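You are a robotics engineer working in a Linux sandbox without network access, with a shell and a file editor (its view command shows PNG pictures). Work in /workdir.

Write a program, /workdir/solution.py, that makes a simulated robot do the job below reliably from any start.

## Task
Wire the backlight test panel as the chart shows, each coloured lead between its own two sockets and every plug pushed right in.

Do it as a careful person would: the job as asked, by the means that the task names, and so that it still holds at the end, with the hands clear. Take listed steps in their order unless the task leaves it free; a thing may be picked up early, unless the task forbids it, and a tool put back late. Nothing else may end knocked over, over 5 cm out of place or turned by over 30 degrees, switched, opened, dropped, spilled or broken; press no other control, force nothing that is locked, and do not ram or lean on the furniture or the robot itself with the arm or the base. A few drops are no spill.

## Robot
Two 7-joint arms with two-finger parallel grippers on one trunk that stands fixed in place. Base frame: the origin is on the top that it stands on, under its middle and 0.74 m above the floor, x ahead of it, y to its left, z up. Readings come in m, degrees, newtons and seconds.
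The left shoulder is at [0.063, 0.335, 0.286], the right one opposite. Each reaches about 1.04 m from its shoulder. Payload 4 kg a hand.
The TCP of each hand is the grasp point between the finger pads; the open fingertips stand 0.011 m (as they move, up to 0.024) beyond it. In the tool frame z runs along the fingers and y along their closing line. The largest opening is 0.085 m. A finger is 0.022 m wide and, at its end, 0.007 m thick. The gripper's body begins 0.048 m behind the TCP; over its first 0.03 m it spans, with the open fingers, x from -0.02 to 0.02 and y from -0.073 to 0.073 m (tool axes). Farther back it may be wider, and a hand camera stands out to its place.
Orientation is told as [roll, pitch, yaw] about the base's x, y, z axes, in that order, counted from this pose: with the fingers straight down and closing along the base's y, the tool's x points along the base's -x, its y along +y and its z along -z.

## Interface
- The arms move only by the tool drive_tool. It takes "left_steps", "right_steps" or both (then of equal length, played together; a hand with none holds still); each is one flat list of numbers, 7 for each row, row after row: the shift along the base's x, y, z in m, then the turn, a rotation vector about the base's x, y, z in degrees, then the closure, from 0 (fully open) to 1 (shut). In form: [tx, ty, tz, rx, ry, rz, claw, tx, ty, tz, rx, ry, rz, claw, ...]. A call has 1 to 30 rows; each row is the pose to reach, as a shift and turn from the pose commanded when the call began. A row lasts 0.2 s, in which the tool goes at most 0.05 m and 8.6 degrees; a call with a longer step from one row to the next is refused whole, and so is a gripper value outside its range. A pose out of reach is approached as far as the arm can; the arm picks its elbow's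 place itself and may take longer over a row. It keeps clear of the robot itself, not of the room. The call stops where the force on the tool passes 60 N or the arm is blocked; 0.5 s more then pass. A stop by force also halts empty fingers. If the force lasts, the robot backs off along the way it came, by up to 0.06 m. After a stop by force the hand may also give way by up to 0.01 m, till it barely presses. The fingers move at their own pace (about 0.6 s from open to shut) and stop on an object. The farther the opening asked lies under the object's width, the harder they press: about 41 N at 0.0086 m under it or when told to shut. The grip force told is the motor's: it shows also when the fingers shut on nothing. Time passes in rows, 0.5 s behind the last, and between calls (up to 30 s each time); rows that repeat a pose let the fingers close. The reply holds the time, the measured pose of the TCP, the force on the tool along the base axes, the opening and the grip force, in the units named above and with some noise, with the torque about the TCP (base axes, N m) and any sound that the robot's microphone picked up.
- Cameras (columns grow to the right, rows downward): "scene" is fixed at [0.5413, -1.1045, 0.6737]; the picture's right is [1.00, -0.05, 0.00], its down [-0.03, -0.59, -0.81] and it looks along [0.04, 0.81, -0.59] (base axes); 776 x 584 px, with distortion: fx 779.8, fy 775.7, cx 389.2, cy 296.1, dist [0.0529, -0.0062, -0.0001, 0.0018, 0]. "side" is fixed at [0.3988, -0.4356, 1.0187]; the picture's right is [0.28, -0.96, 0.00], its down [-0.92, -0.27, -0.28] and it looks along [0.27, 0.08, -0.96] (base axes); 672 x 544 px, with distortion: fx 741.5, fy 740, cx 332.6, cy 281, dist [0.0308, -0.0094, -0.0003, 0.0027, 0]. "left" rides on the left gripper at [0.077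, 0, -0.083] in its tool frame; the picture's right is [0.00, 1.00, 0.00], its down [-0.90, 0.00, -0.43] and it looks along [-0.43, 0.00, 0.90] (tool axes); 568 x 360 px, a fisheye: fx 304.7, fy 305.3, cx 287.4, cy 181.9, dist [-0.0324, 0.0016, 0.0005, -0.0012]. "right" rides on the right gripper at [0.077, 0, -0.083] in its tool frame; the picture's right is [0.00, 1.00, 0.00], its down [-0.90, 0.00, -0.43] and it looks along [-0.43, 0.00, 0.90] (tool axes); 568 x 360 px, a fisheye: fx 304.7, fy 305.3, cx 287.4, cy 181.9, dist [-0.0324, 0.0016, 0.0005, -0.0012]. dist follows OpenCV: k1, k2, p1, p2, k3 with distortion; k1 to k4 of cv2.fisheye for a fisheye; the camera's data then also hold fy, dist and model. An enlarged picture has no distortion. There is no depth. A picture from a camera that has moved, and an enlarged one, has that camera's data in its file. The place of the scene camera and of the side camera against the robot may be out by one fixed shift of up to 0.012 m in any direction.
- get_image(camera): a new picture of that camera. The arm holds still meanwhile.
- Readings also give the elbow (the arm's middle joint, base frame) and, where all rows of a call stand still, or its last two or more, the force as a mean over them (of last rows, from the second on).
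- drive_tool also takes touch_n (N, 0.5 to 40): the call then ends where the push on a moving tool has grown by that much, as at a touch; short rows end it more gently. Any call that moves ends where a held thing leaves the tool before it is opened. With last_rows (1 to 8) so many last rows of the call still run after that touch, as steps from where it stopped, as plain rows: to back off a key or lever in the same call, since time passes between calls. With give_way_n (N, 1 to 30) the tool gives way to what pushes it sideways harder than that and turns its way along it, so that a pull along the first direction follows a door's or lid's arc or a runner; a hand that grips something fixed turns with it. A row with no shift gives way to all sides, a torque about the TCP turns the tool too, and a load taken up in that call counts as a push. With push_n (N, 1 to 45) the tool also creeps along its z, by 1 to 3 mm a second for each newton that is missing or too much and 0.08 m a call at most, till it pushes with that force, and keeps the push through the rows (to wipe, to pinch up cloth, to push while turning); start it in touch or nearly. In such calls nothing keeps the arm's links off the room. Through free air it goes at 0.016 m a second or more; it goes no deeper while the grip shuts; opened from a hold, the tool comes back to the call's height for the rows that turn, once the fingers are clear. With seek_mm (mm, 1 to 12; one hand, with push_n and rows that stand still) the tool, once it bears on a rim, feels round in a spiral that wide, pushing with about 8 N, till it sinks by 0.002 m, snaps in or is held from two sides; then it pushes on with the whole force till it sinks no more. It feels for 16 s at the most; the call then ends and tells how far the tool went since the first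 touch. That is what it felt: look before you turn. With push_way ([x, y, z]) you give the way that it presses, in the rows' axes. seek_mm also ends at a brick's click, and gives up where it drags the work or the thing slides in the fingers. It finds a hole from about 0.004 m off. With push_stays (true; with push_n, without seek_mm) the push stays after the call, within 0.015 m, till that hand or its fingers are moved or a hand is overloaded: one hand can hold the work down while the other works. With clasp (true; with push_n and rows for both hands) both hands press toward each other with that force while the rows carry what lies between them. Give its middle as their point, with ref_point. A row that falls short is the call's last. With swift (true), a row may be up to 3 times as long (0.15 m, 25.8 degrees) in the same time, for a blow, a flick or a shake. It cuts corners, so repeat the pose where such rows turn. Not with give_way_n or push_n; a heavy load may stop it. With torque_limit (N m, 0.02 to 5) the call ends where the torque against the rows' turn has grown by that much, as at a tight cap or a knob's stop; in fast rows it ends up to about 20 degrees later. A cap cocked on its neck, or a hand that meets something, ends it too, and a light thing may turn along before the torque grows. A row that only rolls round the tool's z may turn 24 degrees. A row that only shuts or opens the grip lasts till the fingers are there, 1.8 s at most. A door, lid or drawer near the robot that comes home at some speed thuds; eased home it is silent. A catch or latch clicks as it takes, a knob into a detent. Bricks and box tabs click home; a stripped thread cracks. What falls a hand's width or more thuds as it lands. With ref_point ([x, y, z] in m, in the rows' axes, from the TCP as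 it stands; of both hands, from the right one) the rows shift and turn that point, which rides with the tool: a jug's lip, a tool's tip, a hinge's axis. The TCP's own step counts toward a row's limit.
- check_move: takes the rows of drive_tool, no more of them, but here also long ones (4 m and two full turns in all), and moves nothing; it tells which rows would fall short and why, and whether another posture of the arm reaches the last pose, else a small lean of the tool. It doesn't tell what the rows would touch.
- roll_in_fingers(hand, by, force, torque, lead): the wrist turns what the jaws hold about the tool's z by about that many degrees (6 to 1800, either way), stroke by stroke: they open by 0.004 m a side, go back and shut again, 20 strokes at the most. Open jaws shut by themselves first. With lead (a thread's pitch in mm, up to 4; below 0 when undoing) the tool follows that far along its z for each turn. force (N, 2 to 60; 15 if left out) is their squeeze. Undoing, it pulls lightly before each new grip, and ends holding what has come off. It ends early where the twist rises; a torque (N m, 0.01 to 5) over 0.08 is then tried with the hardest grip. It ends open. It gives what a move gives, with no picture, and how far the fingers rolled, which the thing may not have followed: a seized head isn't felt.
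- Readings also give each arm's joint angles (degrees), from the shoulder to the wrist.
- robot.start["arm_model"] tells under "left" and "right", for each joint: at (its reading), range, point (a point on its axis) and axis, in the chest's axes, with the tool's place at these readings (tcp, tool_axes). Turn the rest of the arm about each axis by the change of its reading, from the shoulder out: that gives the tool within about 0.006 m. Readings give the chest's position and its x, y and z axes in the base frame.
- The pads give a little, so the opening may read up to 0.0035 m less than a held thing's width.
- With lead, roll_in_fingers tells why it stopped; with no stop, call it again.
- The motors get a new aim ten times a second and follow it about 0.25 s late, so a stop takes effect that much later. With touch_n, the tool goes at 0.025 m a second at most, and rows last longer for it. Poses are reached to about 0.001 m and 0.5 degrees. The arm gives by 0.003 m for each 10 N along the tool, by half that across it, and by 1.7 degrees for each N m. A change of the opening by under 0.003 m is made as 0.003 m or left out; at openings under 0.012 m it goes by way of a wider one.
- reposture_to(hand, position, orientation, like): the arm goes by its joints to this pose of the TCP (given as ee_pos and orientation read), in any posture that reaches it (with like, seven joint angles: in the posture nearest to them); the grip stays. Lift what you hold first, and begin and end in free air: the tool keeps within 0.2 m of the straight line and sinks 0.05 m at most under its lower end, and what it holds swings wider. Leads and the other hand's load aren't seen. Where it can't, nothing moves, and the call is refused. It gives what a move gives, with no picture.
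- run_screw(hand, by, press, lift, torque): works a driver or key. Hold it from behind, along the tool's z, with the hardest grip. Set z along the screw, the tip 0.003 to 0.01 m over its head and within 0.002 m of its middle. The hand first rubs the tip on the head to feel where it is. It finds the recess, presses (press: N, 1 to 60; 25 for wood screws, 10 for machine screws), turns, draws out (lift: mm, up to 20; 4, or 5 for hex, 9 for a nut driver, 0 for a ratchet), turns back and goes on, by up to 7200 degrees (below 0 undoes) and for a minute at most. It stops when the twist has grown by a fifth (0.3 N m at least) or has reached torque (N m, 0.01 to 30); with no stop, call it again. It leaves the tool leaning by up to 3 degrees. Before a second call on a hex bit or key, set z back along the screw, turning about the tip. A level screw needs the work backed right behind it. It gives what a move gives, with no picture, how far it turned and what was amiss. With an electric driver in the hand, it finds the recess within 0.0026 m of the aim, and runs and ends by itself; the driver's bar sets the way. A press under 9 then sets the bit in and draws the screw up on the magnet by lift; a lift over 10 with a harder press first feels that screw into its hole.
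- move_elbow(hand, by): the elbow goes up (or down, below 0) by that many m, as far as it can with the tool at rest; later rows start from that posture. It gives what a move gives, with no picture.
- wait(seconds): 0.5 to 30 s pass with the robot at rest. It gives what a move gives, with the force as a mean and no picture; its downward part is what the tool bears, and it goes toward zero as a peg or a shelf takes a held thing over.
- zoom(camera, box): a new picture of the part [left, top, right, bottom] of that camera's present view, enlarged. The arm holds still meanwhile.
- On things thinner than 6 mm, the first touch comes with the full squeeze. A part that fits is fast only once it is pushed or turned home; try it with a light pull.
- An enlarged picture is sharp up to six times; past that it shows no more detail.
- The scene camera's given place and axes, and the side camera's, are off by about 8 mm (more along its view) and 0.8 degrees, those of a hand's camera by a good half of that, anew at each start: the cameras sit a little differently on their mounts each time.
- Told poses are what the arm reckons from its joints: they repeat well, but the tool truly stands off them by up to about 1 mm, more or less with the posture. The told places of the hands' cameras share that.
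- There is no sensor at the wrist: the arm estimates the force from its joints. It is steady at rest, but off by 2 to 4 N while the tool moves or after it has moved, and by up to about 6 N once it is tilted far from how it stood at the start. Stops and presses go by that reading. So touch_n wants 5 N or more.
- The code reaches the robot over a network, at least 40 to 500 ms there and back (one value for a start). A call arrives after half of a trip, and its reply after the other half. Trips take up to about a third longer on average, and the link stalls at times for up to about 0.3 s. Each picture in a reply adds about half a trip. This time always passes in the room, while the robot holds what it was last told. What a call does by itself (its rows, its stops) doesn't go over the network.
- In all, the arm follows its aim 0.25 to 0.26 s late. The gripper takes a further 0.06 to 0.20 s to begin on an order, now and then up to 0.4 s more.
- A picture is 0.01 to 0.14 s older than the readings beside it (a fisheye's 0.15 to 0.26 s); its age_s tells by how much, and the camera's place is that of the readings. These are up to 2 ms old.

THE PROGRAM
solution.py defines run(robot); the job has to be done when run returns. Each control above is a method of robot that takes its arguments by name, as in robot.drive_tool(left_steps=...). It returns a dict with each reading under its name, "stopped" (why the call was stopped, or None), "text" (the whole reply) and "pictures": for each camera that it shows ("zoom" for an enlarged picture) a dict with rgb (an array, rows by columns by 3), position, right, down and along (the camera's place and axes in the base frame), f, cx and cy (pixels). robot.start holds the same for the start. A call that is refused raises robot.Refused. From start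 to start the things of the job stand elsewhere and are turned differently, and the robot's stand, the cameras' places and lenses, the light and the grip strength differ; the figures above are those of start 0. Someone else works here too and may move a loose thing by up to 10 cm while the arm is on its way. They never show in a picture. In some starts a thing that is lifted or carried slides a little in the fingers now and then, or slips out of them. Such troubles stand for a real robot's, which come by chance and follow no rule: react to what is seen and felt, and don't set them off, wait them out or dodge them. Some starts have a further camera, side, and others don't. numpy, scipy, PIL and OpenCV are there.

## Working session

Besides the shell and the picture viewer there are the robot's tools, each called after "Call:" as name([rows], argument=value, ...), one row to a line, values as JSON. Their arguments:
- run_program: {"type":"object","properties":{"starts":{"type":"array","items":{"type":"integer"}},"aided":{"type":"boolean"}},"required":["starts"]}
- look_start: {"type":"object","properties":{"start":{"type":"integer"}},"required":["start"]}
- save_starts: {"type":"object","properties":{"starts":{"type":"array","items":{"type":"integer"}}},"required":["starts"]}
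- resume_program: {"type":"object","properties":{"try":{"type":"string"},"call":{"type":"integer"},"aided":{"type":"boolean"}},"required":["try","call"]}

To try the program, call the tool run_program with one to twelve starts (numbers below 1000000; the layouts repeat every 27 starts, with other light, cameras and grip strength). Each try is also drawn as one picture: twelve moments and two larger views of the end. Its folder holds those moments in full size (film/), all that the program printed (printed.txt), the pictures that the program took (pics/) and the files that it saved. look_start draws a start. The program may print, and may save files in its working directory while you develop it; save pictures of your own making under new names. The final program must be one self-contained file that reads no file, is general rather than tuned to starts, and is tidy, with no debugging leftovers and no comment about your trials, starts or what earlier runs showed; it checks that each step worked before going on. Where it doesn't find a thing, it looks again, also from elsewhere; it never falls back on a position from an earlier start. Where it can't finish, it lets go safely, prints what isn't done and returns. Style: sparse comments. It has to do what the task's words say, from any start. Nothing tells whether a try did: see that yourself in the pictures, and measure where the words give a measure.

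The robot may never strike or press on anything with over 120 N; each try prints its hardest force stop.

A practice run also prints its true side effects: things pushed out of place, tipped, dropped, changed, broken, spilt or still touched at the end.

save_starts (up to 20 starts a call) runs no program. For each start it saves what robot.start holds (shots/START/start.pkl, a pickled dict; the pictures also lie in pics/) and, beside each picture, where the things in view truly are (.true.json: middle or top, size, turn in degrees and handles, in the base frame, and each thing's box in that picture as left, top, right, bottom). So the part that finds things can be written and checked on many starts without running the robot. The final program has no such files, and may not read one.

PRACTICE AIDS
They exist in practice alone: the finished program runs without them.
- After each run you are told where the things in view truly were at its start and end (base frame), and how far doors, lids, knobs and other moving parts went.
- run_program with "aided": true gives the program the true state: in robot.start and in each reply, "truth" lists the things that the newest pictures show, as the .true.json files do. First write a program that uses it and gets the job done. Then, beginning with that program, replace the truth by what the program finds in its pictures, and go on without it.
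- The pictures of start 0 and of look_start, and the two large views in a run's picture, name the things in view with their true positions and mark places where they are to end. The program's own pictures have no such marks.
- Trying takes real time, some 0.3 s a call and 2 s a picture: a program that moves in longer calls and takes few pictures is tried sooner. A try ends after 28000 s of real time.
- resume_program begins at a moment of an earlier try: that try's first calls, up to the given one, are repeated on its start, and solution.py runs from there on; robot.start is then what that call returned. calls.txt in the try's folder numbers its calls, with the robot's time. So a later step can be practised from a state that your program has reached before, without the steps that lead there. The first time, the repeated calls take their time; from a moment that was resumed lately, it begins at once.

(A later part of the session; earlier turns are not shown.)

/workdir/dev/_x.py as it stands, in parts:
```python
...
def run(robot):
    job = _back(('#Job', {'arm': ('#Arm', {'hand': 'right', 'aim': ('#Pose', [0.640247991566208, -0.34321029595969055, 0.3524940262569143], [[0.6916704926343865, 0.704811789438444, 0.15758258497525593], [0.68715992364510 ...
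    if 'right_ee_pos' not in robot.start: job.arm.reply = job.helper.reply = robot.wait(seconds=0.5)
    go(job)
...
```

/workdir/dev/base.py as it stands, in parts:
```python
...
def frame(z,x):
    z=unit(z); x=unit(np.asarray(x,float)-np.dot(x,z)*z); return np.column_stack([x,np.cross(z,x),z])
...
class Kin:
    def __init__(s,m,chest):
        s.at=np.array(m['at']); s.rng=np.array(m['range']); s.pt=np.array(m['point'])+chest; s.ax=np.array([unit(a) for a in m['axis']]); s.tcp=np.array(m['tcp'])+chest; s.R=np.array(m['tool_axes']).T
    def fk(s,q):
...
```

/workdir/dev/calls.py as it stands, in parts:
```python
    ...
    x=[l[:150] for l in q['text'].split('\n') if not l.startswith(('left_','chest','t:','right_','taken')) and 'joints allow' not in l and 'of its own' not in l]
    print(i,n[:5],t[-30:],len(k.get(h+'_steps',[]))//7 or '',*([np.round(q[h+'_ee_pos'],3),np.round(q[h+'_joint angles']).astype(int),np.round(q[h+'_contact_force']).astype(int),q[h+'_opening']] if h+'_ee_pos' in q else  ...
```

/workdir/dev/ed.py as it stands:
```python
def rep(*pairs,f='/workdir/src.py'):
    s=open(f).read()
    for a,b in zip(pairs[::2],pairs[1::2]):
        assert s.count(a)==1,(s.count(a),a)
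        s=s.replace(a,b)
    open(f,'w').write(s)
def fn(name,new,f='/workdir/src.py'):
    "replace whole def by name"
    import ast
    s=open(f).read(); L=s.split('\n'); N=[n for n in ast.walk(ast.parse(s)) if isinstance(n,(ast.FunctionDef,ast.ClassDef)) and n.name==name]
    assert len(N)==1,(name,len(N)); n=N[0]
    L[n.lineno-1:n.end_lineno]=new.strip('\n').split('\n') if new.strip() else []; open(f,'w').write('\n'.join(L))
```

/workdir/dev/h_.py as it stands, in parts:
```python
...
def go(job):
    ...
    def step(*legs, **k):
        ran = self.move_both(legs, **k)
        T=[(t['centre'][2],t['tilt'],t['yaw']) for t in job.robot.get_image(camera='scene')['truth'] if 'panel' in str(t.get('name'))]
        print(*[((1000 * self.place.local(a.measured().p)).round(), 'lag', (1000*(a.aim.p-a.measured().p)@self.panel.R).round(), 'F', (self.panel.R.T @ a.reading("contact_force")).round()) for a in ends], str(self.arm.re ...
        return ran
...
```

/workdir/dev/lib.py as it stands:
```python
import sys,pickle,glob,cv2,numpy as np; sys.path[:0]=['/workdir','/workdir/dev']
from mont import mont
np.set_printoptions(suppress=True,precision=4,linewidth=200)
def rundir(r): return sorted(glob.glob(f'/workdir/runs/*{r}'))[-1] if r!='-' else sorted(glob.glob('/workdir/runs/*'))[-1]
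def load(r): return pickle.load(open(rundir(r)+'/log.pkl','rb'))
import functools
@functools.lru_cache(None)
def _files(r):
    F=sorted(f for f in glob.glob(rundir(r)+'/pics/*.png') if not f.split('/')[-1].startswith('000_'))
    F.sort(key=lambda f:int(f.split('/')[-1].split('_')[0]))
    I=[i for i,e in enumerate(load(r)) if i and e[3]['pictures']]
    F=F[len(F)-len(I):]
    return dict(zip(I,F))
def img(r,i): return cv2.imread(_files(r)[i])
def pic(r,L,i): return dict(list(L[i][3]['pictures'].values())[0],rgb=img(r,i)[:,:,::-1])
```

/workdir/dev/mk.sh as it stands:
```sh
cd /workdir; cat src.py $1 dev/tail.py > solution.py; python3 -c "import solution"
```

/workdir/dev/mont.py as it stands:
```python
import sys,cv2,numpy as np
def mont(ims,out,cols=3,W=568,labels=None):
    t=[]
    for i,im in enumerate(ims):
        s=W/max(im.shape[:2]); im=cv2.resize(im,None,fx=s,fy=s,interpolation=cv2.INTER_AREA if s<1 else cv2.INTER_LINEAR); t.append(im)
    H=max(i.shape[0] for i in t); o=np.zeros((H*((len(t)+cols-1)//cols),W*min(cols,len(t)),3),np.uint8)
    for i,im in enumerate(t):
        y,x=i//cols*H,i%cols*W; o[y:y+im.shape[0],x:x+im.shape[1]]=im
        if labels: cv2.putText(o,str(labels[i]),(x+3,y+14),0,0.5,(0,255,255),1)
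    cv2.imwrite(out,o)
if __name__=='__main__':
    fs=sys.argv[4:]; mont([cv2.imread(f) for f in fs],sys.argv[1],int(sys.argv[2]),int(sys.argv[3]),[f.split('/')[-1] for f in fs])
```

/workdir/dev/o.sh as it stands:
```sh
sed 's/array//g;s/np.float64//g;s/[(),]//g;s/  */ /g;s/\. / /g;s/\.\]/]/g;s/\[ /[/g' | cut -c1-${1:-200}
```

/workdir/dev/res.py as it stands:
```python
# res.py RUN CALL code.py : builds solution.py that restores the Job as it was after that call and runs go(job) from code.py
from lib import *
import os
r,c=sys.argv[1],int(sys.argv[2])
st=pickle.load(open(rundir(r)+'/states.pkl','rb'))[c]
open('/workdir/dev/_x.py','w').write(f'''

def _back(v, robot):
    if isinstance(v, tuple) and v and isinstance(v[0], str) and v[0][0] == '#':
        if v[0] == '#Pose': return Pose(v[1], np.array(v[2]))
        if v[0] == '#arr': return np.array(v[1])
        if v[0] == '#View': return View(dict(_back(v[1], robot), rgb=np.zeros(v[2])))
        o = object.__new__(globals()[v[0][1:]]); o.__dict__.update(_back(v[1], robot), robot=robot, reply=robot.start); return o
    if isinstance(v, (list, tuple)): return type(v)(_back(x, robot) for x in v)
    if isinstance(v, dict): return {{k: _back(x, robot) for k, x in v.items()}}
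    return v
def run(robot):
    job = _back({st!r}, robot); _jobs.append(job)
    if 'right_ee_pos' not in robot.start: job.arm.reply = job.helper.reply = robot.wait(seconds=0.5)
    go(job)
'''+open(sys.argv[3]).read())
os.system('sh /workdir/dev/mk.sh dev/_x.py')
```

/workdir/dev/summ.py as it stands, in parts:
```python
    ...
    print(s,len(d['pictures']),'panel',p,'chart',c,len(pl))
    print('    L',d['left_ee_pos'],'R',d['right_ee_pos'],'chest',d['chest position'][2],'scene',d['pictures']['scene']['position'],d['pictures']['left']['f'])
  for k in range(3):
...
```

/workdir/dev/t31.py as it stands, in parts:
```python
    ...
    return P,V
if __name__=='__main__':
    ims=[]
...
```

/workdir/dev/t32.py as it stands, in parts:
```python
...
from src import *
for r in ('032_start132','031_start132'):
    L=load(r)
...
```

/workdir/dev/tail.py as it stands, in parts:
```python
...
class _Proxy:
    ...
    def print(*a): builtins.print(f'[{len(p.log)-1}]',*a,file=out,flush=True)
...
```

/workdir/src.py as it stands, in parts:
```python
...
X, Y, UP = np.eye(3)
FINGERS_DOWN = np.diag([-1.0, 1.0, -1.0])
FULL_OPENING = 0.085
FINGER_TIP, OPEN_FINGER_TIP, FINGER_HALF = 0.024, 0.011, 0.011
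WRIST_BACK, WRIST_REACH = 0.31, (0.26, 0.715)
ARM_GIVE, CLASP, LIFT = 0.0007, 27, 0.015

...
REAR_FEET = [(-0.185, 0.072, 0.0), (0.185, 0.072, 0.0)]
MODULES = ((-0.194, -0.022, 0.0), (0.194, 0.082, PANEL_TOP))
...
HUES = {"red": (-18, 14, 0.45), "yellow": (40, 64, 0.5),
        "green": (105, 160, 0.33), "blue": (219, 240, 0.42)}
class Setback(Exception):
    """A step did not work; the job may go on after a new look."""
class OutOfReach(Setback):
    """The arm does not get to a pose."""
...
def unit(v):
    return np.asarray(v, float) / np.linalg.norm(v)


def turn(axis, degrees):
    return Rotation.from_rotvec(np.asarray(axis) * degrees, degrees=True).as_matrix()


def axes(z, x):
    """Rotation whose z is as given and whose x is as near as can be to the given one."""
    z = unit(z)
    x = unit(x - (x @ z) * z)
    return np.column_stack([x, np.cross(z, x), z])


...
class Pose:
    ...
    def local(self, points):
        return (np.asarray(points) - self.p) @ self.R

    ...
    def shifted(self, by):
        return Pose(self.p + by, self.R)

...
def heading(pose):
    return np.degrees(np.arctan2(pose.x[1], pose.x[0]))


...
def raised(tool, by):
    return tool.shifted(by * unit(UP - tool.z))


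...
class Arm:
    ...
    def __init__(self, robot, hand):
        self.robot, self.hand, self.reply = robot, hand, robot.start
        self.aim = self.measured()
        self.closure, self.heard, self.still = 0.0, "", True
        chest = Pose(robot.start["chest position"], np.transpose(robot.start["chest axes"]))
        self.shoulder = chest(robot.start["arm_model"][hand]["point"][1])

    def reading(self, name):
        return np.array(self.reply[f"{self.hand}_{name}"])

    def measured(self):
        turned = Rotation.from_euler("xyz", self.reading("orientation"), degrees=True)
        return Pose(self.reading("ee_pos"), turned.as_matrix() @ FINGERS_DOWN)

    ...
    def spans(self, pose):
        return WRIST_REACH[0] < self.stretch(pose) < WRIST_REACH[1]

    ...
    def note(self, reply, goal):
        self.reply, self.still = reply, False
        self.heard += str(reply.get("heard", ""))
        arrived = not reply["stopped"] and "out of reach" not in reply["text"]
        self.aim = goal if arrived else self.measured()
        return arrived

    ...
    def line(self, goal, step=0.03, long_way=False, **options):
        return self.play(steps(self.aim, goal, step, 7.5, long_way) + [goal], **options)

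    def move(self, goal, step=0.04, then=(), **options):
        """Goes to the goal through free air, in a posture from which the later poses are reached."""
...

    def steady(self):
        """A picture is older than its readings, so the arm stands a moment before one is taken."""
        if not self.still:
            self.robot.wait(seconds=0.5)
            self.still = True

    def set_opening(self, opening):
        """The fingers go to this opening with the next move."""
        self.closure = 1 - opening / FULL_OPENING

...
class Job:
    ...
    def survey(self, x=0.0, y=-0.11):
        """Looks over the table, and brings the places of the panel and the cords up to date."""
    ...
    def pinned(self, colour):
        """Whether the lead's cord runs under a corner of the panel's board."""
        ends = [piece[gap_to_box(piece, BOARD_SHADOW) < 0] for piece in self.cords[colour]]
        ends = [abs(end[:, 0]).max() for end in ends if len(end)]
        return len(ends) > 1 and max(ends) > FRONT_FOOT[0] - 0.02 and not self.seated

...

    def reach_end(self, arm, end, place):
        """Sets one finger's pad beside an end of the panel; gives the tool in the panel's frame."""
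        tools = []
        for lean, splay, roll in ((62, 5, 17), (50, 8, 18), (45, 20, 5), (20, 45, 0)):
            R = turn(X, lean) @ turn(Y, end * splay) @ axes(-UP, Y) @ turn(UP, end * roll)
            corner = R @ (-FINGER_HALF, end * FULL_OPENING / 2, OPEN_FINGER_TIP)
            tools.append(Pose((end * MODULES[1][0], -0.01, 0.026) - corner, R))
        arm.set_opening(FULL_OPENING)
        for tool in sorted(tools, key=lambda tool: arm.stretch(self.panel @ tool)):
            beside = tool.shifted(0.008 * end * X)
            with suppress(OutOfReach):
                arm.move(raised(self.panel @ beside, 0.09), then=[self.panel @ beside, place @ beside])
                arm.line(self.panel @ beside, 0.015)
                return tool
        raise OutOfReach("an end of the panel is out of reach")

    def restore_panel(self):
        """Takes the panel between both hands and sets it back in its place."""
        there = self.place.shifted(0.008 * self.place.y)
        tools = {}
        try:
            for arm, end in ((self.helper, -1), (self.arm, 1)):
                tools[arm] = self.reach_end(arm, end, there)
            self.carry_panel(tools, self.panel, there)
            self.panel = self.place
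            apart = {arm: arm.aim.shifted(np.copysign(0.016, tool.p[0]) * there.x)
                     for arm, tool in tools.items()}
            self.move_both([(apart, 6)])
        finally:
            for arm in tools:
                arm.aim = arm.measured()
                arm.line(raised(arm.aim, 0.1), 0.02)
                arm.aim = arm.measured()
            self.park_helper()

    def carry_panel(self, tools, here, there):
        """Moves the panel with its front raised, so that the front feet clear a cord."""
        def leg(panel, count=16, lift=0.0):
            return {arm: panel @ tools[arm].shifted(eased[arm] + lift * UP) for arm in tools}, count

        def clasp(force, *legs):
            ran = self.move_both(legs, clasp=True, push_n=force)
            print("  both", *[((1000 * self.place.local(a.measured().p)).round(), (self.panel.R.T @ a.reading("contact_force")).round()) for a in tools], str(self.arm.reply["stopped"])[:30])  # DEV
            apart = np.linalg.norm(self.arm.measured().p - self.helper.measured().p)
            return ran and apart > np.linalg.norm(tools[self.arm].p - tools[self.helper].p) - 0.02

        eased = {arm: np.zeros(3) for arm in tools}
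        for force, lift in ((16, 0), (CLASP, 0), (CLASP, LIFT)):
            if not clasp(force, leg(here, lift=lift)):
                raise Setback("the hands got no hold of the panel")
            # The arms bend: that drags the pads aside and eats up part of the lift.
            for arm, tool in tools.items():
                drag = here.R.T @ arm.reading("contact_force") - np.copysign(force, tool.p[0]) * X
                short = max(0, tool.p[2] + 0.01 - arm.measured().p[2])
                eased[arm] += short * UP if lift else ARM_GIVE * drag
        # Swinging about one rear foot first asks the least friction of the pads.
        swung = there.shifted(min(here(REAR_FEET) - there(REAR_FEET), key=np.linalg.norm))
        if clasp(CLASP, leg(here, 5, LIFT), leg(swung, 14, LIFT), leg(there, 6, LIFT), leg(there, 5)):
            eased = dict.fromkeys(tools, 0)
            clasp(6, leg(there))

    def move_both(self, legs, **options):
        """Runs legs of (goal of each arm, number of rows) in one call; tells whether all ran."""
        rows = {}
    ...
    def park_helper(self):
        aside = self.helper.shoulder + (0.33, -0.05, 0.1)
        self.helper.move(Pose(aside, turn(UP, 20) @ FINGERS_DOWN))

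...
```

```bash
cd /workdir/dev
cat > t35.py <<'E'
from lib import *
from src import *
def jac(M,q):
    T=Pose(); P=[];A=[]
    for at,pt,ax,a in zip(M['at'],M['point'],M['axis'],q):
        P.append(T(pt)); A.append(T.R@np.array(ax))
        R=turn(np.array(ax),a-at); T=T@Pose(np.array(pt)-R@np.array(pt),R)
    tcp=T(M['tcp'])
    return tcp,T.R@np.transpose(M['tool_axes']),np.array([np.cross(a,tcp-p) for a,p in zip(A,P)]).T,np.array(A).T,P
if __name__=='__main__':
  for r in ('039_start141','039_start168','039_start142','039_start169','039_start159','039_start186','031_start132'):
    L=load(r); i=[i for i,e in enumerate(L) if e[2].get('clasp')][0]; q=L[i][3]
    for h in ('left','right'):
        M=L[0][3]['arm_model'][h]
        tcp,R,J,_,P=jac(M,q[h+'_joint angles'])
        Rp=turn(UP,-50 if h and '14' not in r[-3:-1]+'x' else -45)
        d=unit(np.subtract(q['right_ee_pos'],q['left_ee_pos'])); Rp=axes(UP,d)
        C=Rp.T@(J@np.diag(1/np.array([2000]*4+[500]*3))@J.T+R@np.diag([.15,.15,.3])@R.T/1000)@Rp*1000
        print(r,h,np.round(q[h+'_joint angles']),C[0].round(2),'lever',(d@J).round(2), np.round(q[h+'_elbow'],2))
E
python3 t35.py
```

```text
039_start141 left [  86.   64.   44.   83.    0.   11. -120.] [ 0.41 -0.03  0.11] lever [-0.18 -0.13  0.23 -0.34  0.02 -0.19 -0.  ] [ 0.09 -0.05  0.47]
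039_start141 right [-46.  90. -63.  44.   2.  59.  77.] [ 0.55 -0.17  0.09] lever [-0.35 -0.21 -0.03 -0.49 -0.01 -0.31 -0.  ] [ 0.35 -0.64  0.29]
039_start168 left [  85.   63.   39.   82.   17.   14. -135.] [ 0.39 -0.02  0.09] lever [-0.19 -0.13  0.23 -0.34  0.04 -0.16  0.  ] [ 0.1  -0.04  0.47]
039_start168 right [-42.  84. -43.  44. -22.  61.  87.] [ 0.54 -0.16  0.1 ] lever [-0.35 -0.21  0.02 -0.47 -0.06 -0.3   0.  ] [ 0.37 -0.62  0.33]
039_start142 left [ 45.  53. -10.  97. 128.  24. 160.] [0.39 0.01 0.13] lever [ 0.1  -0.2  -0.08 -0.46  0.09  0.07 -0.  ] [0.3  0.1  0.54]
039_start142 right [-58.  85. -63.  77.   1.  24.  71.] [ 0.67 -0.14  0.07] lever [-0.49 -0.22  0.03 -0.6   0.01 -0.31  0.  ] [ 0.27 -0.69  0.33]
039_start169 left [ 45.  53. -10.  97. 129.  24. 160.] [0.39 0.02 0.13] lever [ 0.09 -0.2  -0.08 -0.46  0.09  0.07 -0.  ] [0.3  0.1  0.54]
039_start169 right [-60.  90. -70.  77.  20.  25.  57.] [ 0.65 -0.13  0.1 ] lever [-0.49 -0.22 -0.01 -0.6   0.04 -0.29  0.  ] [ 0.26 -0.7   0.29]
039_start159 left [ 45.  52. -11.  98. 128.  25. 160.] [0.39 0.02 0.13] lever [ 0.08 -0.2  -0.07 -0.46  0.09  0.07  0.  ] [0.3  0.1  0.54]
039_start159 right [-54.  77. -46.  78. -38.  29. 100.] [ 0.63 -0.17  0.02] lever [-0.48 -0.22  0.12 -0.58 -0.06 -0.28  0.  ] [ 0.3  -0.66  0.39]
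039_start186 left [ 45.  53. -11.  98. 129.  26. 159.] [0.39 0.02 0.13] lever [ 0.08 -0.2  -0.07 -0.46  0.09  0.08 -0.  ] [0.3  0.1  0.54]
039_start186 right [-60.  87. -66.  78.   9.  25.  65.] [ 0.66 -0.13  0.08] lever [-0.48 -0.22  0.01 -0.6   0.02 -0.3   0.  ] [ 0.26 -0.7   0.31]
031_start132 left [ 45.  53. -11.  98. 129.  26. 160.] [0.39 0.02 0.13] lever [ 0.09 -0.2  -0.07 -0.46  0.09  0.07 -0.  ] [0.3  0.1  0.54]
031_start132 right [-55.  78. -49.  78. -31.  28.  95.] [ 0.64 -0.17  0.02] lever [-0.48 -0.22  0.11 -0.58 -0.05 -0.29  0.  ] [ 0.29 -0.67  0.38]
```

```bash
cd /workdir/dev && cat > h7.py <<'E'
def go(job):
    job.arm.still = job.helper.still = True
    self = job; here=self.panel
    t=self.reach_end(self.arm, 1, here); self.arm.line(here@t.shifted(-0.004*X),0.003)
    a=self.helper; end=-1
    def F(): return here.R.T@a.reading('contact_force')
    for lean,splay,roll,x,z in CONF:
        R = turn(X, lean) @ turn(Y, end * splay) @ axes(-UP, Y) @ turn(UP, end * roll)
        c=np.array((-FINGER_HALF, end * FULL_OPENING / 2, OPEN_FINGER_TIP))
        tool=Pose((end*x, 0.0, z) - R@c, R)
        beside=tool.shifted(0.006*end*X)
        try: a.move(raised(here@beside,0.06),then=[here@beside])
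        except OutOfReach: print('no reach'); continue
        a.line(here@beside,0.01); f0=F()
        e=0.007*X
        for _ in range(2):
            a.line(here@tool.shifted(e),0.003); e=e+ARM_GIVE*(F()-f0+14*X)
        out=[]
        for up in (0,4,8,12,16,20):
            a.line(here@tool.shifted(e+up/1000*UP),0.001)
            p=here.local(a.measured()(c)); out.append((round(1000*p[2]),*(F()-f0)[[0,2]].round()))
            if p[2]>z+0.006: break
        print(lean,splay,roll,x,round(1000*p[0],1),*[np.array(o) for o in out])
        a.line(here@beside,0.003); a.line(raised(here@beside,0.06))
E
(echo "CONF=[(20,45,0,.194,.026),(0,45,0,.194,.026),(0,30,0,.194,.026),(0,15,0,.194,.026),(20,15,0,.194,.026),(0,30,0,.205,.007),(20,30,0,.205,.007)]"; cat h7.py) > h_.py; python3 res.py 039_start141 79 /workdir/dev/h_.py
```

```text
(no output)
```

Call:
resume_program(try="039_start141", call=79, aided=true)

```text
start 141: the program ran to its end; ended at 216 s after 83 calls; force stops 0; side effects: tl panel is still touched; picture: runs/044_start141/film.png
truly, at the start (base frame, m): red patch lead middle [0.722, -0.446, 0.003]; red banana plug middle [0.582, -0.336, 0.006], turned 109.0 degrees; red banana plug middle [0.862, -0.557, 0.006], turned 121.0 degrees; yellow patch lead middle [0.603, -0.234, 0.003]; yellow banana plug middle [0.517, -0.077, 0.006], turned 119.0 degrees; yellow banana plug middle [0.69, -0.39, 0.006], turned 111.0 degrees; green patch lead middle [0.529, -0.382, 0.003]; green banana plug middle [0.419, -0.241, 0.006], turned 90.0 degrees; green banana plug middle [0.639, -0.522, 0.006], turned 83.0 degrees; blue patch lead middle [0.605, -0.432, 0.003]; blue banana plug middle [0.484, -0.3, 0.006], turned -148.0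 degrees; blue banana plug middle [0.728, -0.561, 0.006], turned 145.0 degrees
truly, at the end (base frame, m): red patch lead middle [0.722, -0.446, 0.003]; red banana plug middle [0.582, -0.336, 0.006], turned 126.0 degrees; red banana plug middle [0.862, -0.557, 0.006], turned 133.0 degrees; yellow patch lead middle [0.574, -0.268, 0.004]; yellow banana plug middle [0.42, -0.241, 0.018], turned 21.0 degrees; yellow banana plug middle [0.692, -0.391, 0.008], turned 134.0 degrees; green patch lead middle [0.529, -0.382, 0.003]; green banana plug middle [0.42, -0.241, 0.006], turned 31.0 degrees; green banana plug middle [0.639, -0.522, 0.006], turned 75.0 degrees; blue patch lead middle [0.605, -0.432, 0.003]; blue banana plug middle [0.484, -0.3, 0.006], turned 63.0 degrees; blue banana plug middle [0.728, -0.561, 0.006], turned 145.0 degrees; backlight test panel middle [0.69, -0.299, 0.028], turned -36.0 degrees; green lithium cell middle [0.937, -0.623, 0.038], turned -33.0 degrees; green lithium cell middle [0.906, -0.654, 0.038], turned -70.0 degrees; wiring chart middle [0.835, -0.147, 0.133], turned -46.0 degrees
```

```bash
cd /workdir && cat runs/044*/out.txt | sh dev/o.sh 200
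```

```text
[15] 20 45 0 0.194 -192.9 [25 -14 1] [26 -13 -4] [29 -13 -5] [33 -12 -4]
[26] 0 45 0 0.194 -193.1 [24 -13 0] [26 -11 -4] [29 -11 -4] [33 -10 -4]
[37] 0 30 0 0.194 -192.8 [25 -14 1] [25 -13 -3] [28 -12 -5] [33 -11 -5]
[48] 0 15 0 0.194 -193.5 [25 -15 1] [25 -13 -3] [29 -12 -6] [33 -11 -6]
[59] 20 15 0 0.194 -193.3 [25 -14 1] [26 -12 -2] [29 -11 -5] [34 -11 -4]
[70] 0 30 0 0.205 -193.9 [6 -13 -0] [7 -12 -3] [11 -10 -3] [23 -1 0]
[81] 20 30 0 0.205 -194.2 [6 -13 0] [8 -12 -3] [11 -11 -4] [22 1 -1]
```

```bash
cd /workdir/dev && cat > t36.py <<'E'
from t35 import *
# pairs of (joint angles, force, lag) from runs with plain rows
D=[]
def collect(r,base,pred):
    L=load(r); S=pickle.load(open(rundir(r)+'/states.pkl','rb')); M=load(base)[0][3]['arm_model']
    f0={}
    for i in range(1,len(S)):
        n,t,k,q=L[i]
        if n!='drive_tool' or q['stopped']: continue
        for h,key in (('left','helper'),('right','arm')):
            if h+'_steps' not in k: continue
            aim=S[i][1][key][1]['aim']; A=Pose(aim[1],np.array(aim[2]))
            lag=np.array(q[h+'_ee_pos'])-A.p; F=np.array(q[h+'_contact_force'])
            if np.linalg.norm(lag)<0.0015: f0[h]=F; continue
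            if h in f0 and pred(t) and np.linalg.norm(lag)>0.008:
                R=Rotation.from_euler('xyz',q[h+'_orientation'],degrees=True).as_matrix()@FINGERS_DOWN
                D.append((r,h,jac(M[h],q[h+'_joint angles']),F-f0[h],lag,Rotation.from_matrix(R@A.R.T).as_rotvec()))
collect('040_start114','031_start114',lambda t:True);collect('041_start141','039_start141',lambda t:True);collect('042_start159','039_start159',lambda t:True)
D+=3*D[-6:]
collect('031_start118','031_start118',lambda t:'press_home' in t)
def C_of(j,v):
    tcp,R,J,W,P=j
    return J@np.diag([v[0],v[1],v[0],v[2],v[3],v[3],v[3]])@J.T+R@np.diag([v[4],v[4],v[5]])@R.T
def res(v): return np.concatenate([C_of(j,v)@F-1000*lag for r,h,j,F,lag,rot in D])
v=least_squares(res,[.5,.5,.5,2,.15,.3],loss='soft_l1',bounds=(0,10)).x
if __name__=='__main__':
    print(v,len(D),res(v).std())
    for r,h,j,F,lag,rot in D[:70:5]: print(r,h,F.round(),(1000*lag).round(),(C_of(j,v)@F).round(),np.degrees(rot).round(1))
E
python3 t36.py
```

```text
[1.1286 0.9495 1.3286 1.5383 0.1438 0.2827] 92 1.3870241689413645
040_start114 left [-17.  14.   5.] [-8.  7. -3.] [-8.  7. -2.] [1.7 1.5 0.5]
040_start114 right [ 20. -11.  -0.] [  8. -17.   5.] [ 10. -15.   4.] [-1.2 -1.5 -1.4]
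040_start114 left [-19.  18.  -8.] [ -9.  12. -15.] [-10.  14. -14.] [2.2 2.  0.6]
040_start114 right [ 18. -14.  -8.] [  7. -19.  -2.] [  8. -19.  -2.] [-1.  -0.9 -1.7]
040_start114 left [-24.  14.  -4.] [-13.   7. -11.] [-15.   8. -11.] [1.5 2.  0.5]
041_start141 left [-30.  22.  10.] [-16.  12.  -5.] [-15.  10.  -2.] [2.7 2.8 1. ]
041_start141 right [ 21. -15.  -7.] [ 13. -22.   1.] [ 10. -21.  -1.] [-1.7 -1.5 -2.2]
041_start141 left [-25.  17.  -8.] [-16.  13. -17.] [-16.  11. -16.] [2.7 2.7 1.2]
041_start141 right [ 22. -17.  -9.] [ 11. -23.  -1.] [ 10. -23.  -2.] [-1.2 -1.1 -2.1]
041_start141 left [-23.  16.  -3.] [-14.  16. -16.] [-13.  11. -12.] [2.9 2.6 1.4]
042_start159 right [ 21. -17.  -2.] [ 11. -22.   1.] [ 11. -23.   2.] [-2.1 -1.3 -1.7]
042_start159 left [-23.  29.   6.] [-10.  17.  -6.] [-11.  17.  -8.] [2.7 2.4 1.1]
042_start159 right [13. -8. -4.] [  5. -10.   0.] [  6. -11.  -0.] [-0.9 -0.7 -0.8]
042_start159 left [-12.  16.   4.] [-6.  9. -2.] [-6.  8. -4.] [1.7 1.4 0.6]
```

```bash
cd /workdir/dev
cat > t37.py <<'E'
from t36 import *
L=load('039_start159'); M=L[0][3]['arm_model']['right']; S=pickle.load(open(rundir('039_start159')+'/states.pkl','rb'))[80][1]
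here,there=[Pose(S[k][1],np.array(S[k][2])) for k in ('panel','place')]
chest=np.array([0,0,0.2857]); sh=np.array(M['point'][1])+chest
def ik(T,q0,ez):
    def r(q):
        p,R,J,W,P=jac(M,q)
        return np.r_[1000*(p+chest-T.p),300*Rotation.from_matrix(R@T.R.T).as_rotvec(),5*(P[3][2]+chest[2]-ez)]
    f=least_squares(r,q0); return f.x,np.abs(f.fun[:6]).max()
q0=np.array([-54,77,-46,78,-38,29,100.])
for lean,splay,roll in ((62,5,17),(50,8,18),(50,3,18),(40,3,15),(45,12,12),(62,12,14),(62,16,14),(70,18,16),(70,22,16),(75,25,16),(45,20,5)):
    R = turn(X, lean) @ turn(Y, splay) @ axes(-UP, Y) @ turn(UP, roll)
    tool=Pose((0.194, -0.01, 0.026) - R @ (-FINGER_HALF, FULL_OPENING / 2, OPEN_FINGER_TIP), R)
    st=[np.linalg.norm((P@tool)(-UP*WRIST_BACK)-sh) for P in (here,there)]
    out=[]
    for ez in (0.22,0.3,0.38,0.46):
        q,err=ik(here@tool,q0,ez); j=jac(M,q)
        out.append(f"{np.linalg.norm(C_of(j,v)@here.R@(30,-4,-9)):.0f}({j[4][3][2]+chest[2]:.2f})" if err<1 else '--')
    print(lean,splay,roll,np.round(st,3),'inner',(1000*tool((-FINGER_HALF,-FULL_OPENING/2,OPEN_FINGER_TIP))).round(),*out)
E
python3 t37.py
```

```text
62 5 17 [0.573 0.638] inner [113.  -5.  51.] 33(0.22) 35(0.30) 35(0.38) 29(0.45)
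50 8 18 [0.6   0.663] inner [114.  -2.  53.] 30(0.22) 32(0.30) 34(0.38) 32(0.46)
50 3 18 [0.575 0.637] inner [113.   4.  49.] 31(0.22) 32(0.30) 34(0.38) 34(0.46)
40 3 15 [0.592 0.651] inner [112.   4.  43.] 29(0.22) 31(0.30) 32(0.38) 33(0.46)
45 12 12 [0.626 0.688] inner [113. -10.  51.] 29(0.22) 31(0.30) 33(0.38) 30(0.46)
62 12 14 [0.609 0.675] inner [113. -15.  52.] 32(0.22) 34(0.30) 33(0.38) 28(0.43)
62 16 14 [0.631 0.697] inner [115. -20.  55.] 32(0.22) 33(0.30) 31(0.38) 27(0.41)
70 18 16 [0.643 0.71 ] inner [116. -26.  57.] 33(0.22) 32(0.30) 25(0.38) 25(0.38)
70 22 16 [0.665 0.733] inner [118. -31.  58.] 32(0.22) 31(0.30) 24(0.35) 24(0.35)
75 25 16 [0.684 0.752] inner [120. -37.  58.] 31(0.22) 26(0.30) 23(0.32) 23(0.32)
45 20 5 [0.665 0.728] inner [114. -25.  52.] 28(0.22) 31(0.30) 31(0.38) 27(0.42)
```

```bash
cd /workdir/dev && cat > t38.py <<'E'
from t36 import *
chest=np.array([0,0,0.2857])
def ik(M,T,q0,ez):
    def r(q):
        p,R,J,W,P=jac(M,q)
        return np.r_[1000*(p+chest-T.p),300*Rotation.from_matrix(R@T.R.T).as_rotvec(),5*(P[3][2]+chest[2]-ez)]
    f=least_squares(r,q0); return f.x,np.abs(f.fun[:6]).max()
for run,h,opts in (('039_start141','left',((20,45,0),(20,55,0),(20,62,0),(0,60,0),(35,60,-20))),('039_start159','left',((20,45,0),(20,55,0),(20,62,0),(0,60,0))),('039_start141','right',((62,5,17),(62,12,14),(62,16,14)))):
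    L=load(run); M=L[0][3]['arm_model'][h]; S=pickle.load(open(rundir(run)+'/states.pkl','rb'))[80][1]
    here,there=[Pose(S[k][1],np.array(S[k][2])) for k in ('panel','place')]; sh=np.array(M['point'][1])+chest
    q0=np.array([e[3][h+'_joint angles'] for e in L if e[2].get('clasp')][0]); end=1 if h=='right' else -1
    print(run,h)
    for lean,splay,roll in opts:
        R = turn(X, lean) @ turn(Y, end*splay) @ axes(-UP, Y) @ turn(UP, end*roll)
        tool=Pose((end*0.194, -0.01, 0.026) - R @ (-FINGER_HALF, end*FULL_OPENING / 2, OPEN_FINGER_TIP), R)
        st=[np.linalg.norm((P@tool)(-UP*WRIST_BACK)-sh) for P in (here,there)]
        out=[]
        for ez in (0.3,0.38,0.46,0.6):
            q,err=ik(M,here@tool,q0,ez); j=jac(M,q)
            out.append(f"{np.linalg.norm(C_of(j,v)@here.R@(end*30,-4,-9)):.0f}({j[4][3][2]+chest[2]:.2f})" if err<1 else '--')
        print(' ',lean,splay,roll,np.round(st,3),*out)
E
python3 t38.py
```

```text
039_start141 left
  20 45 0 [0.553 0.504] 20(0.30) 23(0.38) 25(0.46) 28(0.51)
  20 55 0 [0.513 0.463] 19(0.30) 20(0.38) 26(0.46) 29(0.51)
  20 62 0 [0.49  0.441] 18(0.30) 21(0.38) 26(0.46) 28(0.50)
  0 60 0 [0.465 0.44 ] 19(0.30) 20(0.38) 24(0.46) 30(0.52)
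  35 60 -20 [0.533 0.466] 21(0.30) 23(0.38) 27(0.46) 28(0.47)
039_start159 left
  20 45 0 [0.481 0.506] 19(0.30) 21(0.38) 24(0.46) 30(0.55)
  20 55 0 [0.442 0.466] 20(0.30) 22(0.38) 25(0.46) 29(0.53)
  20 62 0 [0.422 0.444] 20(0.30) 23(0.38) 25(0.46) 28(0.51)
  0 60 0 [0.435 0.441] 20(0.30) 23(0.38) 26(0.46) 29(0.53)
039_start141 right
  62 5 17 [0.685 0.635] 28(0.30) 22(0.36) 22(0.36) 22(0.36)
  62 12 14 [0.723 0.672] 19(0.30) 19(0.30) 19(0.30) 19(0.30)
  62 16 14 [0.745 0.694] -- -- -- --
```

```bash
cd /workdir/dev && cat > e35.py <<'E'
from ed import *
fn('reach_end', '''    def reach_end(self, arm, end, place):
        """Sets one finger's pad beside an end of the panel; gives the tool in the panel's frame."""
        arm.set_opening(FULL_OPENING)
        for lean, splay, roll in ((20, 45, 0), (62, 16, 14), (62, 10, 15), (62, 5, 17)):
            R = turn(X, lean) @ turn(Y, end * splay) @ axes(-UP, Y) @ turn(UP, end * roll)
            corner = R @ (-FINGER_HALF, end * FULL_OPENING / 2, OPEN_FINGER_TIP)
            tool = Pose((end * MODULES[1][0], -0.01, 0.026) - corner, R)
            first, last = (panel @ tool.shifted(0.008 * end * X) for panel in (self.panel, place))
            if arm.spans(first) and arm.spans(last):
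                with suppress(OutOfReach):
                    arm.move(raised(first, 0.09), then=[first, last])
                    # The arm is stiffest with its elbow in line with a push toward the shoulder.
                    arm.shift_elbow(0.15 if end > 0 else -0.08)
                    arm.line(first, 0.015)
                    return tool
        raise OutOfReach("an end of the panel is out of reach")
''')
fn('restore_panel', '''    def restore_panel(self):
        """Takes the panel between both hands and sets it back in its place."""
        there = self.place.shifted(0.006 * self.place.y)
        tools = {}
        try:
            for arm, end in ((self.helper, -1), (self.arm, 1)):
                tools[arm] = self.reach_end(arm, end, there)
            self.carry_panel(tools, self.panel, there)
        finally:
            self.move_both({arm: arm.measured().shifted(np.copysign(0.008, tool.p[0]) * there.x)
                            for arm, tool in tools.items()}, 8)
            for arm in tools:
                arm.line(raised(arm.aim, 0.1), 0.02)
            self.park_helper()
''')
fn('carry_panel', '''    def carry_panel(self, tools, here, there):
        """Moves the panel with its front raised, so that the front feet clear a cord."""
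        def hold(panel, lift, count):
            ran = self.move_both({arm: panel @ tool.shifted(ahead[arm] + lift * UP)
                                  for arm, tool in tools.items()}, count)
            print("  both", *[((1000 * self.place.local(a.measured().p)).round(), round(1000 * np.linalg.norm(a.aim.p - a.measured().p)), (self.panel.R.T @ (a.reading("contact_force") - idle[a])).round()) for a in tools], str(self.arm.reply["stopped"] or "")[:30])  # DEV
            felt = {arm: panel.R.T @ (arm.reading("contact_force") - idle[arm]) for arm in tools}
            if not ran or min(felt[arm] @ outward[arm] for arm in tools) < 5:
                raise Setback("the hands have no hold of the panel")
            return felt

        idle = {arm: arm.reading("contact_force") for arm in tools}
        outward = {arm: np.sign(tool.p[0]) * X for arm, tool in tools.items()}
        # The arms bend, so each is aimed ahead until it presses squarely and hard enough.
        ahead = {arm: -0.014 * outward[arm] for arm in tools}
        for _ in range(3):
            for arm, force in hold(here, 0, 6).items():
                ahead[arm] += ARM_GIVE * (force - CLASP * outward[arm])
            excess = max(1, max(map(np.linalg.norm, ahead.values())) / MOST_GIVE)
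            ahead = {arm: ahead[arm] / excess for arm in tools}
        # Swinging about one rear foot first asks the least friction of the pads.
        swung = there.shifted(min(here(REAR_FEET) - there(REAR_FEET), key=np.linalg.norm))
        hold(here, 0.019, 10)
        hold(swung, 0.023, 18)
        self.panel = self.place
        hold(there, 0.019, 8)
        hold(there, 0.006, 6)
''')
fn('move_both', '''    def move_both(self, goals, count):
        """Moves each arm to its goal in so many rows; tells whether all of them ran."""
        rows = {}
        for arm, goal in goals.items():
            change = Rotation.from_matrix(goal.R @ arm.aim.R.T).as_rotvec(degrees=True)
            rows |= arm.rows([Pose(arm.aim.p + t * (goal.p - arm.aim.p), turn(change, t) @ arm.aim.R)
                              for t in np.linspace(0, 1, count + 1)[1:]])
        reply = self.robot.drive_tool(**rows) if rows else None
        return all([arm.note(reply, goal) for arm, goal in goals.items()])
''')
rep('ARM_GIVE, CLASP, LIFT = 0.0007, 27, 0.015','ARM_GIVE, MOST_GIVE, CLASP = 0.0007, 0.027, 36',
'''    def steady(self):''','''    def shift_elbow(self, by):
        with suppress(self.robot.Refused):
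            self.note(self.robot.move_elbow(hand=self.hand, by=by), self.aim)
            print("  elbow", self.reading("elbow"), 1000 * (self.measured().p - self.aim.p), self.reply["text"].split("chest axes")[-1][50:200])  # DEV

    def steady(self):''')
E
python3 e35.py; cat > h2.py <<'E'
def go(job):
    _mb=Job.move_both
    def mb(self,*a,**k):
        r=_mb(self,*a,**k)
        print('     ',[(t['centre'][2],t['tilt']) for t in job.robot.get_image(camera='scene')['truth'] if 'panel' in str(t.get('name'))], job.arm.reading('elbow')[2], job.helper.reading('elbow')[2])
        return r
    Job.move_both=mb
    try: job.restore_panel()
    except Setback as s: print(s)
    views = job.survey()
    print("panel", 1000*job.place.local(job.panel.p), heading(job.panel)-heading(job.place), [c for c in HUES if job.pinned(c)])
E
python3 res.py 039_start159 79 /workdir/dev/h2.py
```

```text
(no output)
```

Call:
resume_program(try="039_start159", call=79, aided=true)

```text
start 159: the program ran to its end; ended at 149 s after 39 calls; force stops 0; side effects: none; picture: runs/045_start159/film.png
truly, at the start (base frame, m): red patch lead middle [0.501, -0.333, 0.004]; red banana plug middle [0.388, -0.195, 0.006], turned -165.0 degrees; red banana plug middle [0.611, -0.474, 0.006], turned 80.0 degrees; yellow patch lead middle [0.765, -0.389, 0.003]; yellow banana plug middle [0.607, -0.305, 0.006], turned -179.0 degrees; yellow banana plug middle [0.923, -0.472, 0.006], turned 154.0 degrees; green patch lead middle [0.644, -0.487, 0.005]; green banana plug middle [0.477, -0.476, 0.006], turned 45.0 degrees; green banana plug middle [0.802, -0.565, 0.006], turned -145.0 degrees; blue patch lead middle [0.547, -0.386, 0.003]; blue banana plug middle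 [0.387, -0.307, 0.006], turned 168.0 degrees; blue banana plug middle [0.707, -0.465, 0.006], turned 165.0 degrees
truly, at the end (base frame, m): red patch lead middle [0.501, -0.333, 0.004]; red banana plug middle [0.388, -0.195, 0.006], turned -165.0 degrees; red banana plug middle [0.611, -0.474, 0.006], turned 80.0 degrees; yellow patch lead middle [0.742, -0.419, 0.003]; yellow banana plug middle [0.615, -0.309, 0.006], turned 115.0 degrees; yellow banana plug middle [0.772, -0.564, 0.007], turned -122.0 degrees; green patch lead middle [0.646, -0.485, 0.006]; green banana plug middle [0.477, -0.476, 0.006], turned 45.0 degrees; green banana plug middle [0.803, -0.565, 0.006], turned 103.0 degrees; blue patch lead middle [0.547, -0.386, 0.003]; blue banana plug middle [0.387, -0.307, 0.006], turned 168.0 degrees; blue banana plug middle [0.707, -0.465, 0.006], turned 165.0 degrees; backlight test panel middle [0.711, -0.285, 0.029], turned -46.0 degrees; wiring chart middle [0.837, -0.153, 0.133], turned -45.0 degrees
```

```bash
cd /workdir && cat runs/045*/out.txt | sh dev/o.sh 200; cd dev; python3 res.py 039_start141 79 /workdir/dev/h2.py
```

```text
[4] elbow [0.307 0.1821 0.5929] [0 0 0] 0]]
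[8] elbow [0.333 -0.6051 0.4509] [0 0 0] 0]]
[11] [0.028 0] 0.409 0.5461
[11] both [-182 -16 63] 13 [-25 -1 5] [142 -70 55] 13 [20 6 -4] 
[13] [0.028 0] 0.4141 0.547
[13] both [-181 -15 62] 20 [-35 -1 4] [141 -69 54] 24 [25 4 0] 
[15] [0.028 0] 0.4159 0.5469
[15] both [-182 -15 62] 17 [-28 0 0] [141 -69 54] 25 [25 3 1] 
[17] [0.032 4] 0.4258 0.553
[17] both [-182 -14 71] 24 [-25 2 -10] [142 -68 63] 27 [21 3 -9] 
[19] [0.03 2] 0.382 0.5341
[19] both [-167 -15 80] 18 [-21 -5 -6] [161 -26 70] 30 [23 -1 -5] 
[21] [0.029 1] 0.376 0.5369
[21] both [-153 -8 88] 1 [-1 -1 -1] [134 -8 74] 2 [1 -1 2] 
[23] [0.029 1] 0.367 0.542
[28] the hands have no hold of the panel
[39] panel [7.2384 -8.2581 0 ] -1.2219021939781527 ['yellow']
```

Call:
resume_program(try="039_start141", call=79, aided=true)

```text
start 141: the program ran to its end; ended at 134 s after 30 calls; force stops 0; side effects: none; picture: runs/046_start141/film.png
truly, at the start (base frame, m): red patch lead middle [0.722, -0.446, 0.003]; red banana plug middle [0.582, -0.336, 0.006], turned 109.0 degrees; red banana plug middle [0.862, -0.557, 0.006], turned 121.0 degrees; yellow patch lead middle [0.603, -0.234, 0.003]; yellow banana plug middle [0.517, -0.077, 0.006], turned 119.0 degrees; yellow banana plug middle [0.69, -0.39, 0.006], turned 111.0 degrees; green patch lead middle [0.529, -0.382, 0.003]; green banana plug middle [0.419, -0.241, 0.006], turned 90.0 degrees; green banana plug middle [0.639, -0.522, 0.006], turned 83.0 degrees; blue patch lead middle [0.605, -0.432, 0.003]; blue banana plug middle [0.484, -0.3, 0.006], turned -148.0 degrees; blue banana plug middle [0.728, -0.561, 0.006], turned 145.0 degrees
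truly, at the end (base frame, m): red patch lead middle [0.722, -0.446, 0.003]; red banana plug middle [0.582, -0.336, 0.006], turned 126.0 degrees; red banana plug middle [0.862, -0.557, 0.006], turned 133.0 degrees; yellow patch lead middle [0.574, -0.267, 0.004]; yellow banana plug middle [0.421, -0.242, 0.018], turned 37.0 degrees; yellow banana plug middle [0.69, -0.391, 0.008], turned 136.0 degrees; green patch lead middle [0.529, -0.382, 0.003]; green banana plug middle [0.42, -0.241, 0.006], turned 31.0 degrees; green banana plug middle [0.639, -0.522, 0.006], turned 75.0 degrees; blue patch lead middle [0.605, -0.432, 0.003]; blue banana plug middle [0.484, -0.3, 0.006], turned 63.0 degrees; blue banana plug middle [0.728, -0.561, 0.006], turned 145.0 degrees; backlight test panel middle [0.688, -0.301, 0.028], turned -37.0 degrees
```

```bash
cd /workdir && cat runs/046*/out.txt | sh dev/o.sh 200
```

```text
[5] elbow [-0.021 -0.0491 0.4499] [-0.1245 -0.2495 -0.515 ] 0]]
[9] elbow [0.3929 -0.5569 0.405 ] [0 0 0] 0]]
[12] [0.028 0] 0.377 0.391
[12] both [-157 -69 63] 12 [-23 1 5] [165 -22 53] 14 [25 3 -6] 
[14] [0.028 0] 0.3849 0.3861
[14] both [-156 -69 62] 21 [-27 2 8] [165 -22 52] 22 [27 3 -1] 
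[16] [0.028 0] 0.389 0.386
[16] both [-156 -68 61] 25 [-26 2 4] [165 -21 52] 25 [27 2 0] 
[18] [0.028 0] 0.3971 0.399
[18] both [-157 -68 69] 0 [-0 -0 -0] [165 -23 61] 0 [2 1 -1] stopped in row 10 left hand:
[20] [0.028 0] 0.3899 0.405
[25] the hands have no hold of the panel
[30] panel [7.122 -33.1382 0 ] 7.875997832246725 ['yellow']
```

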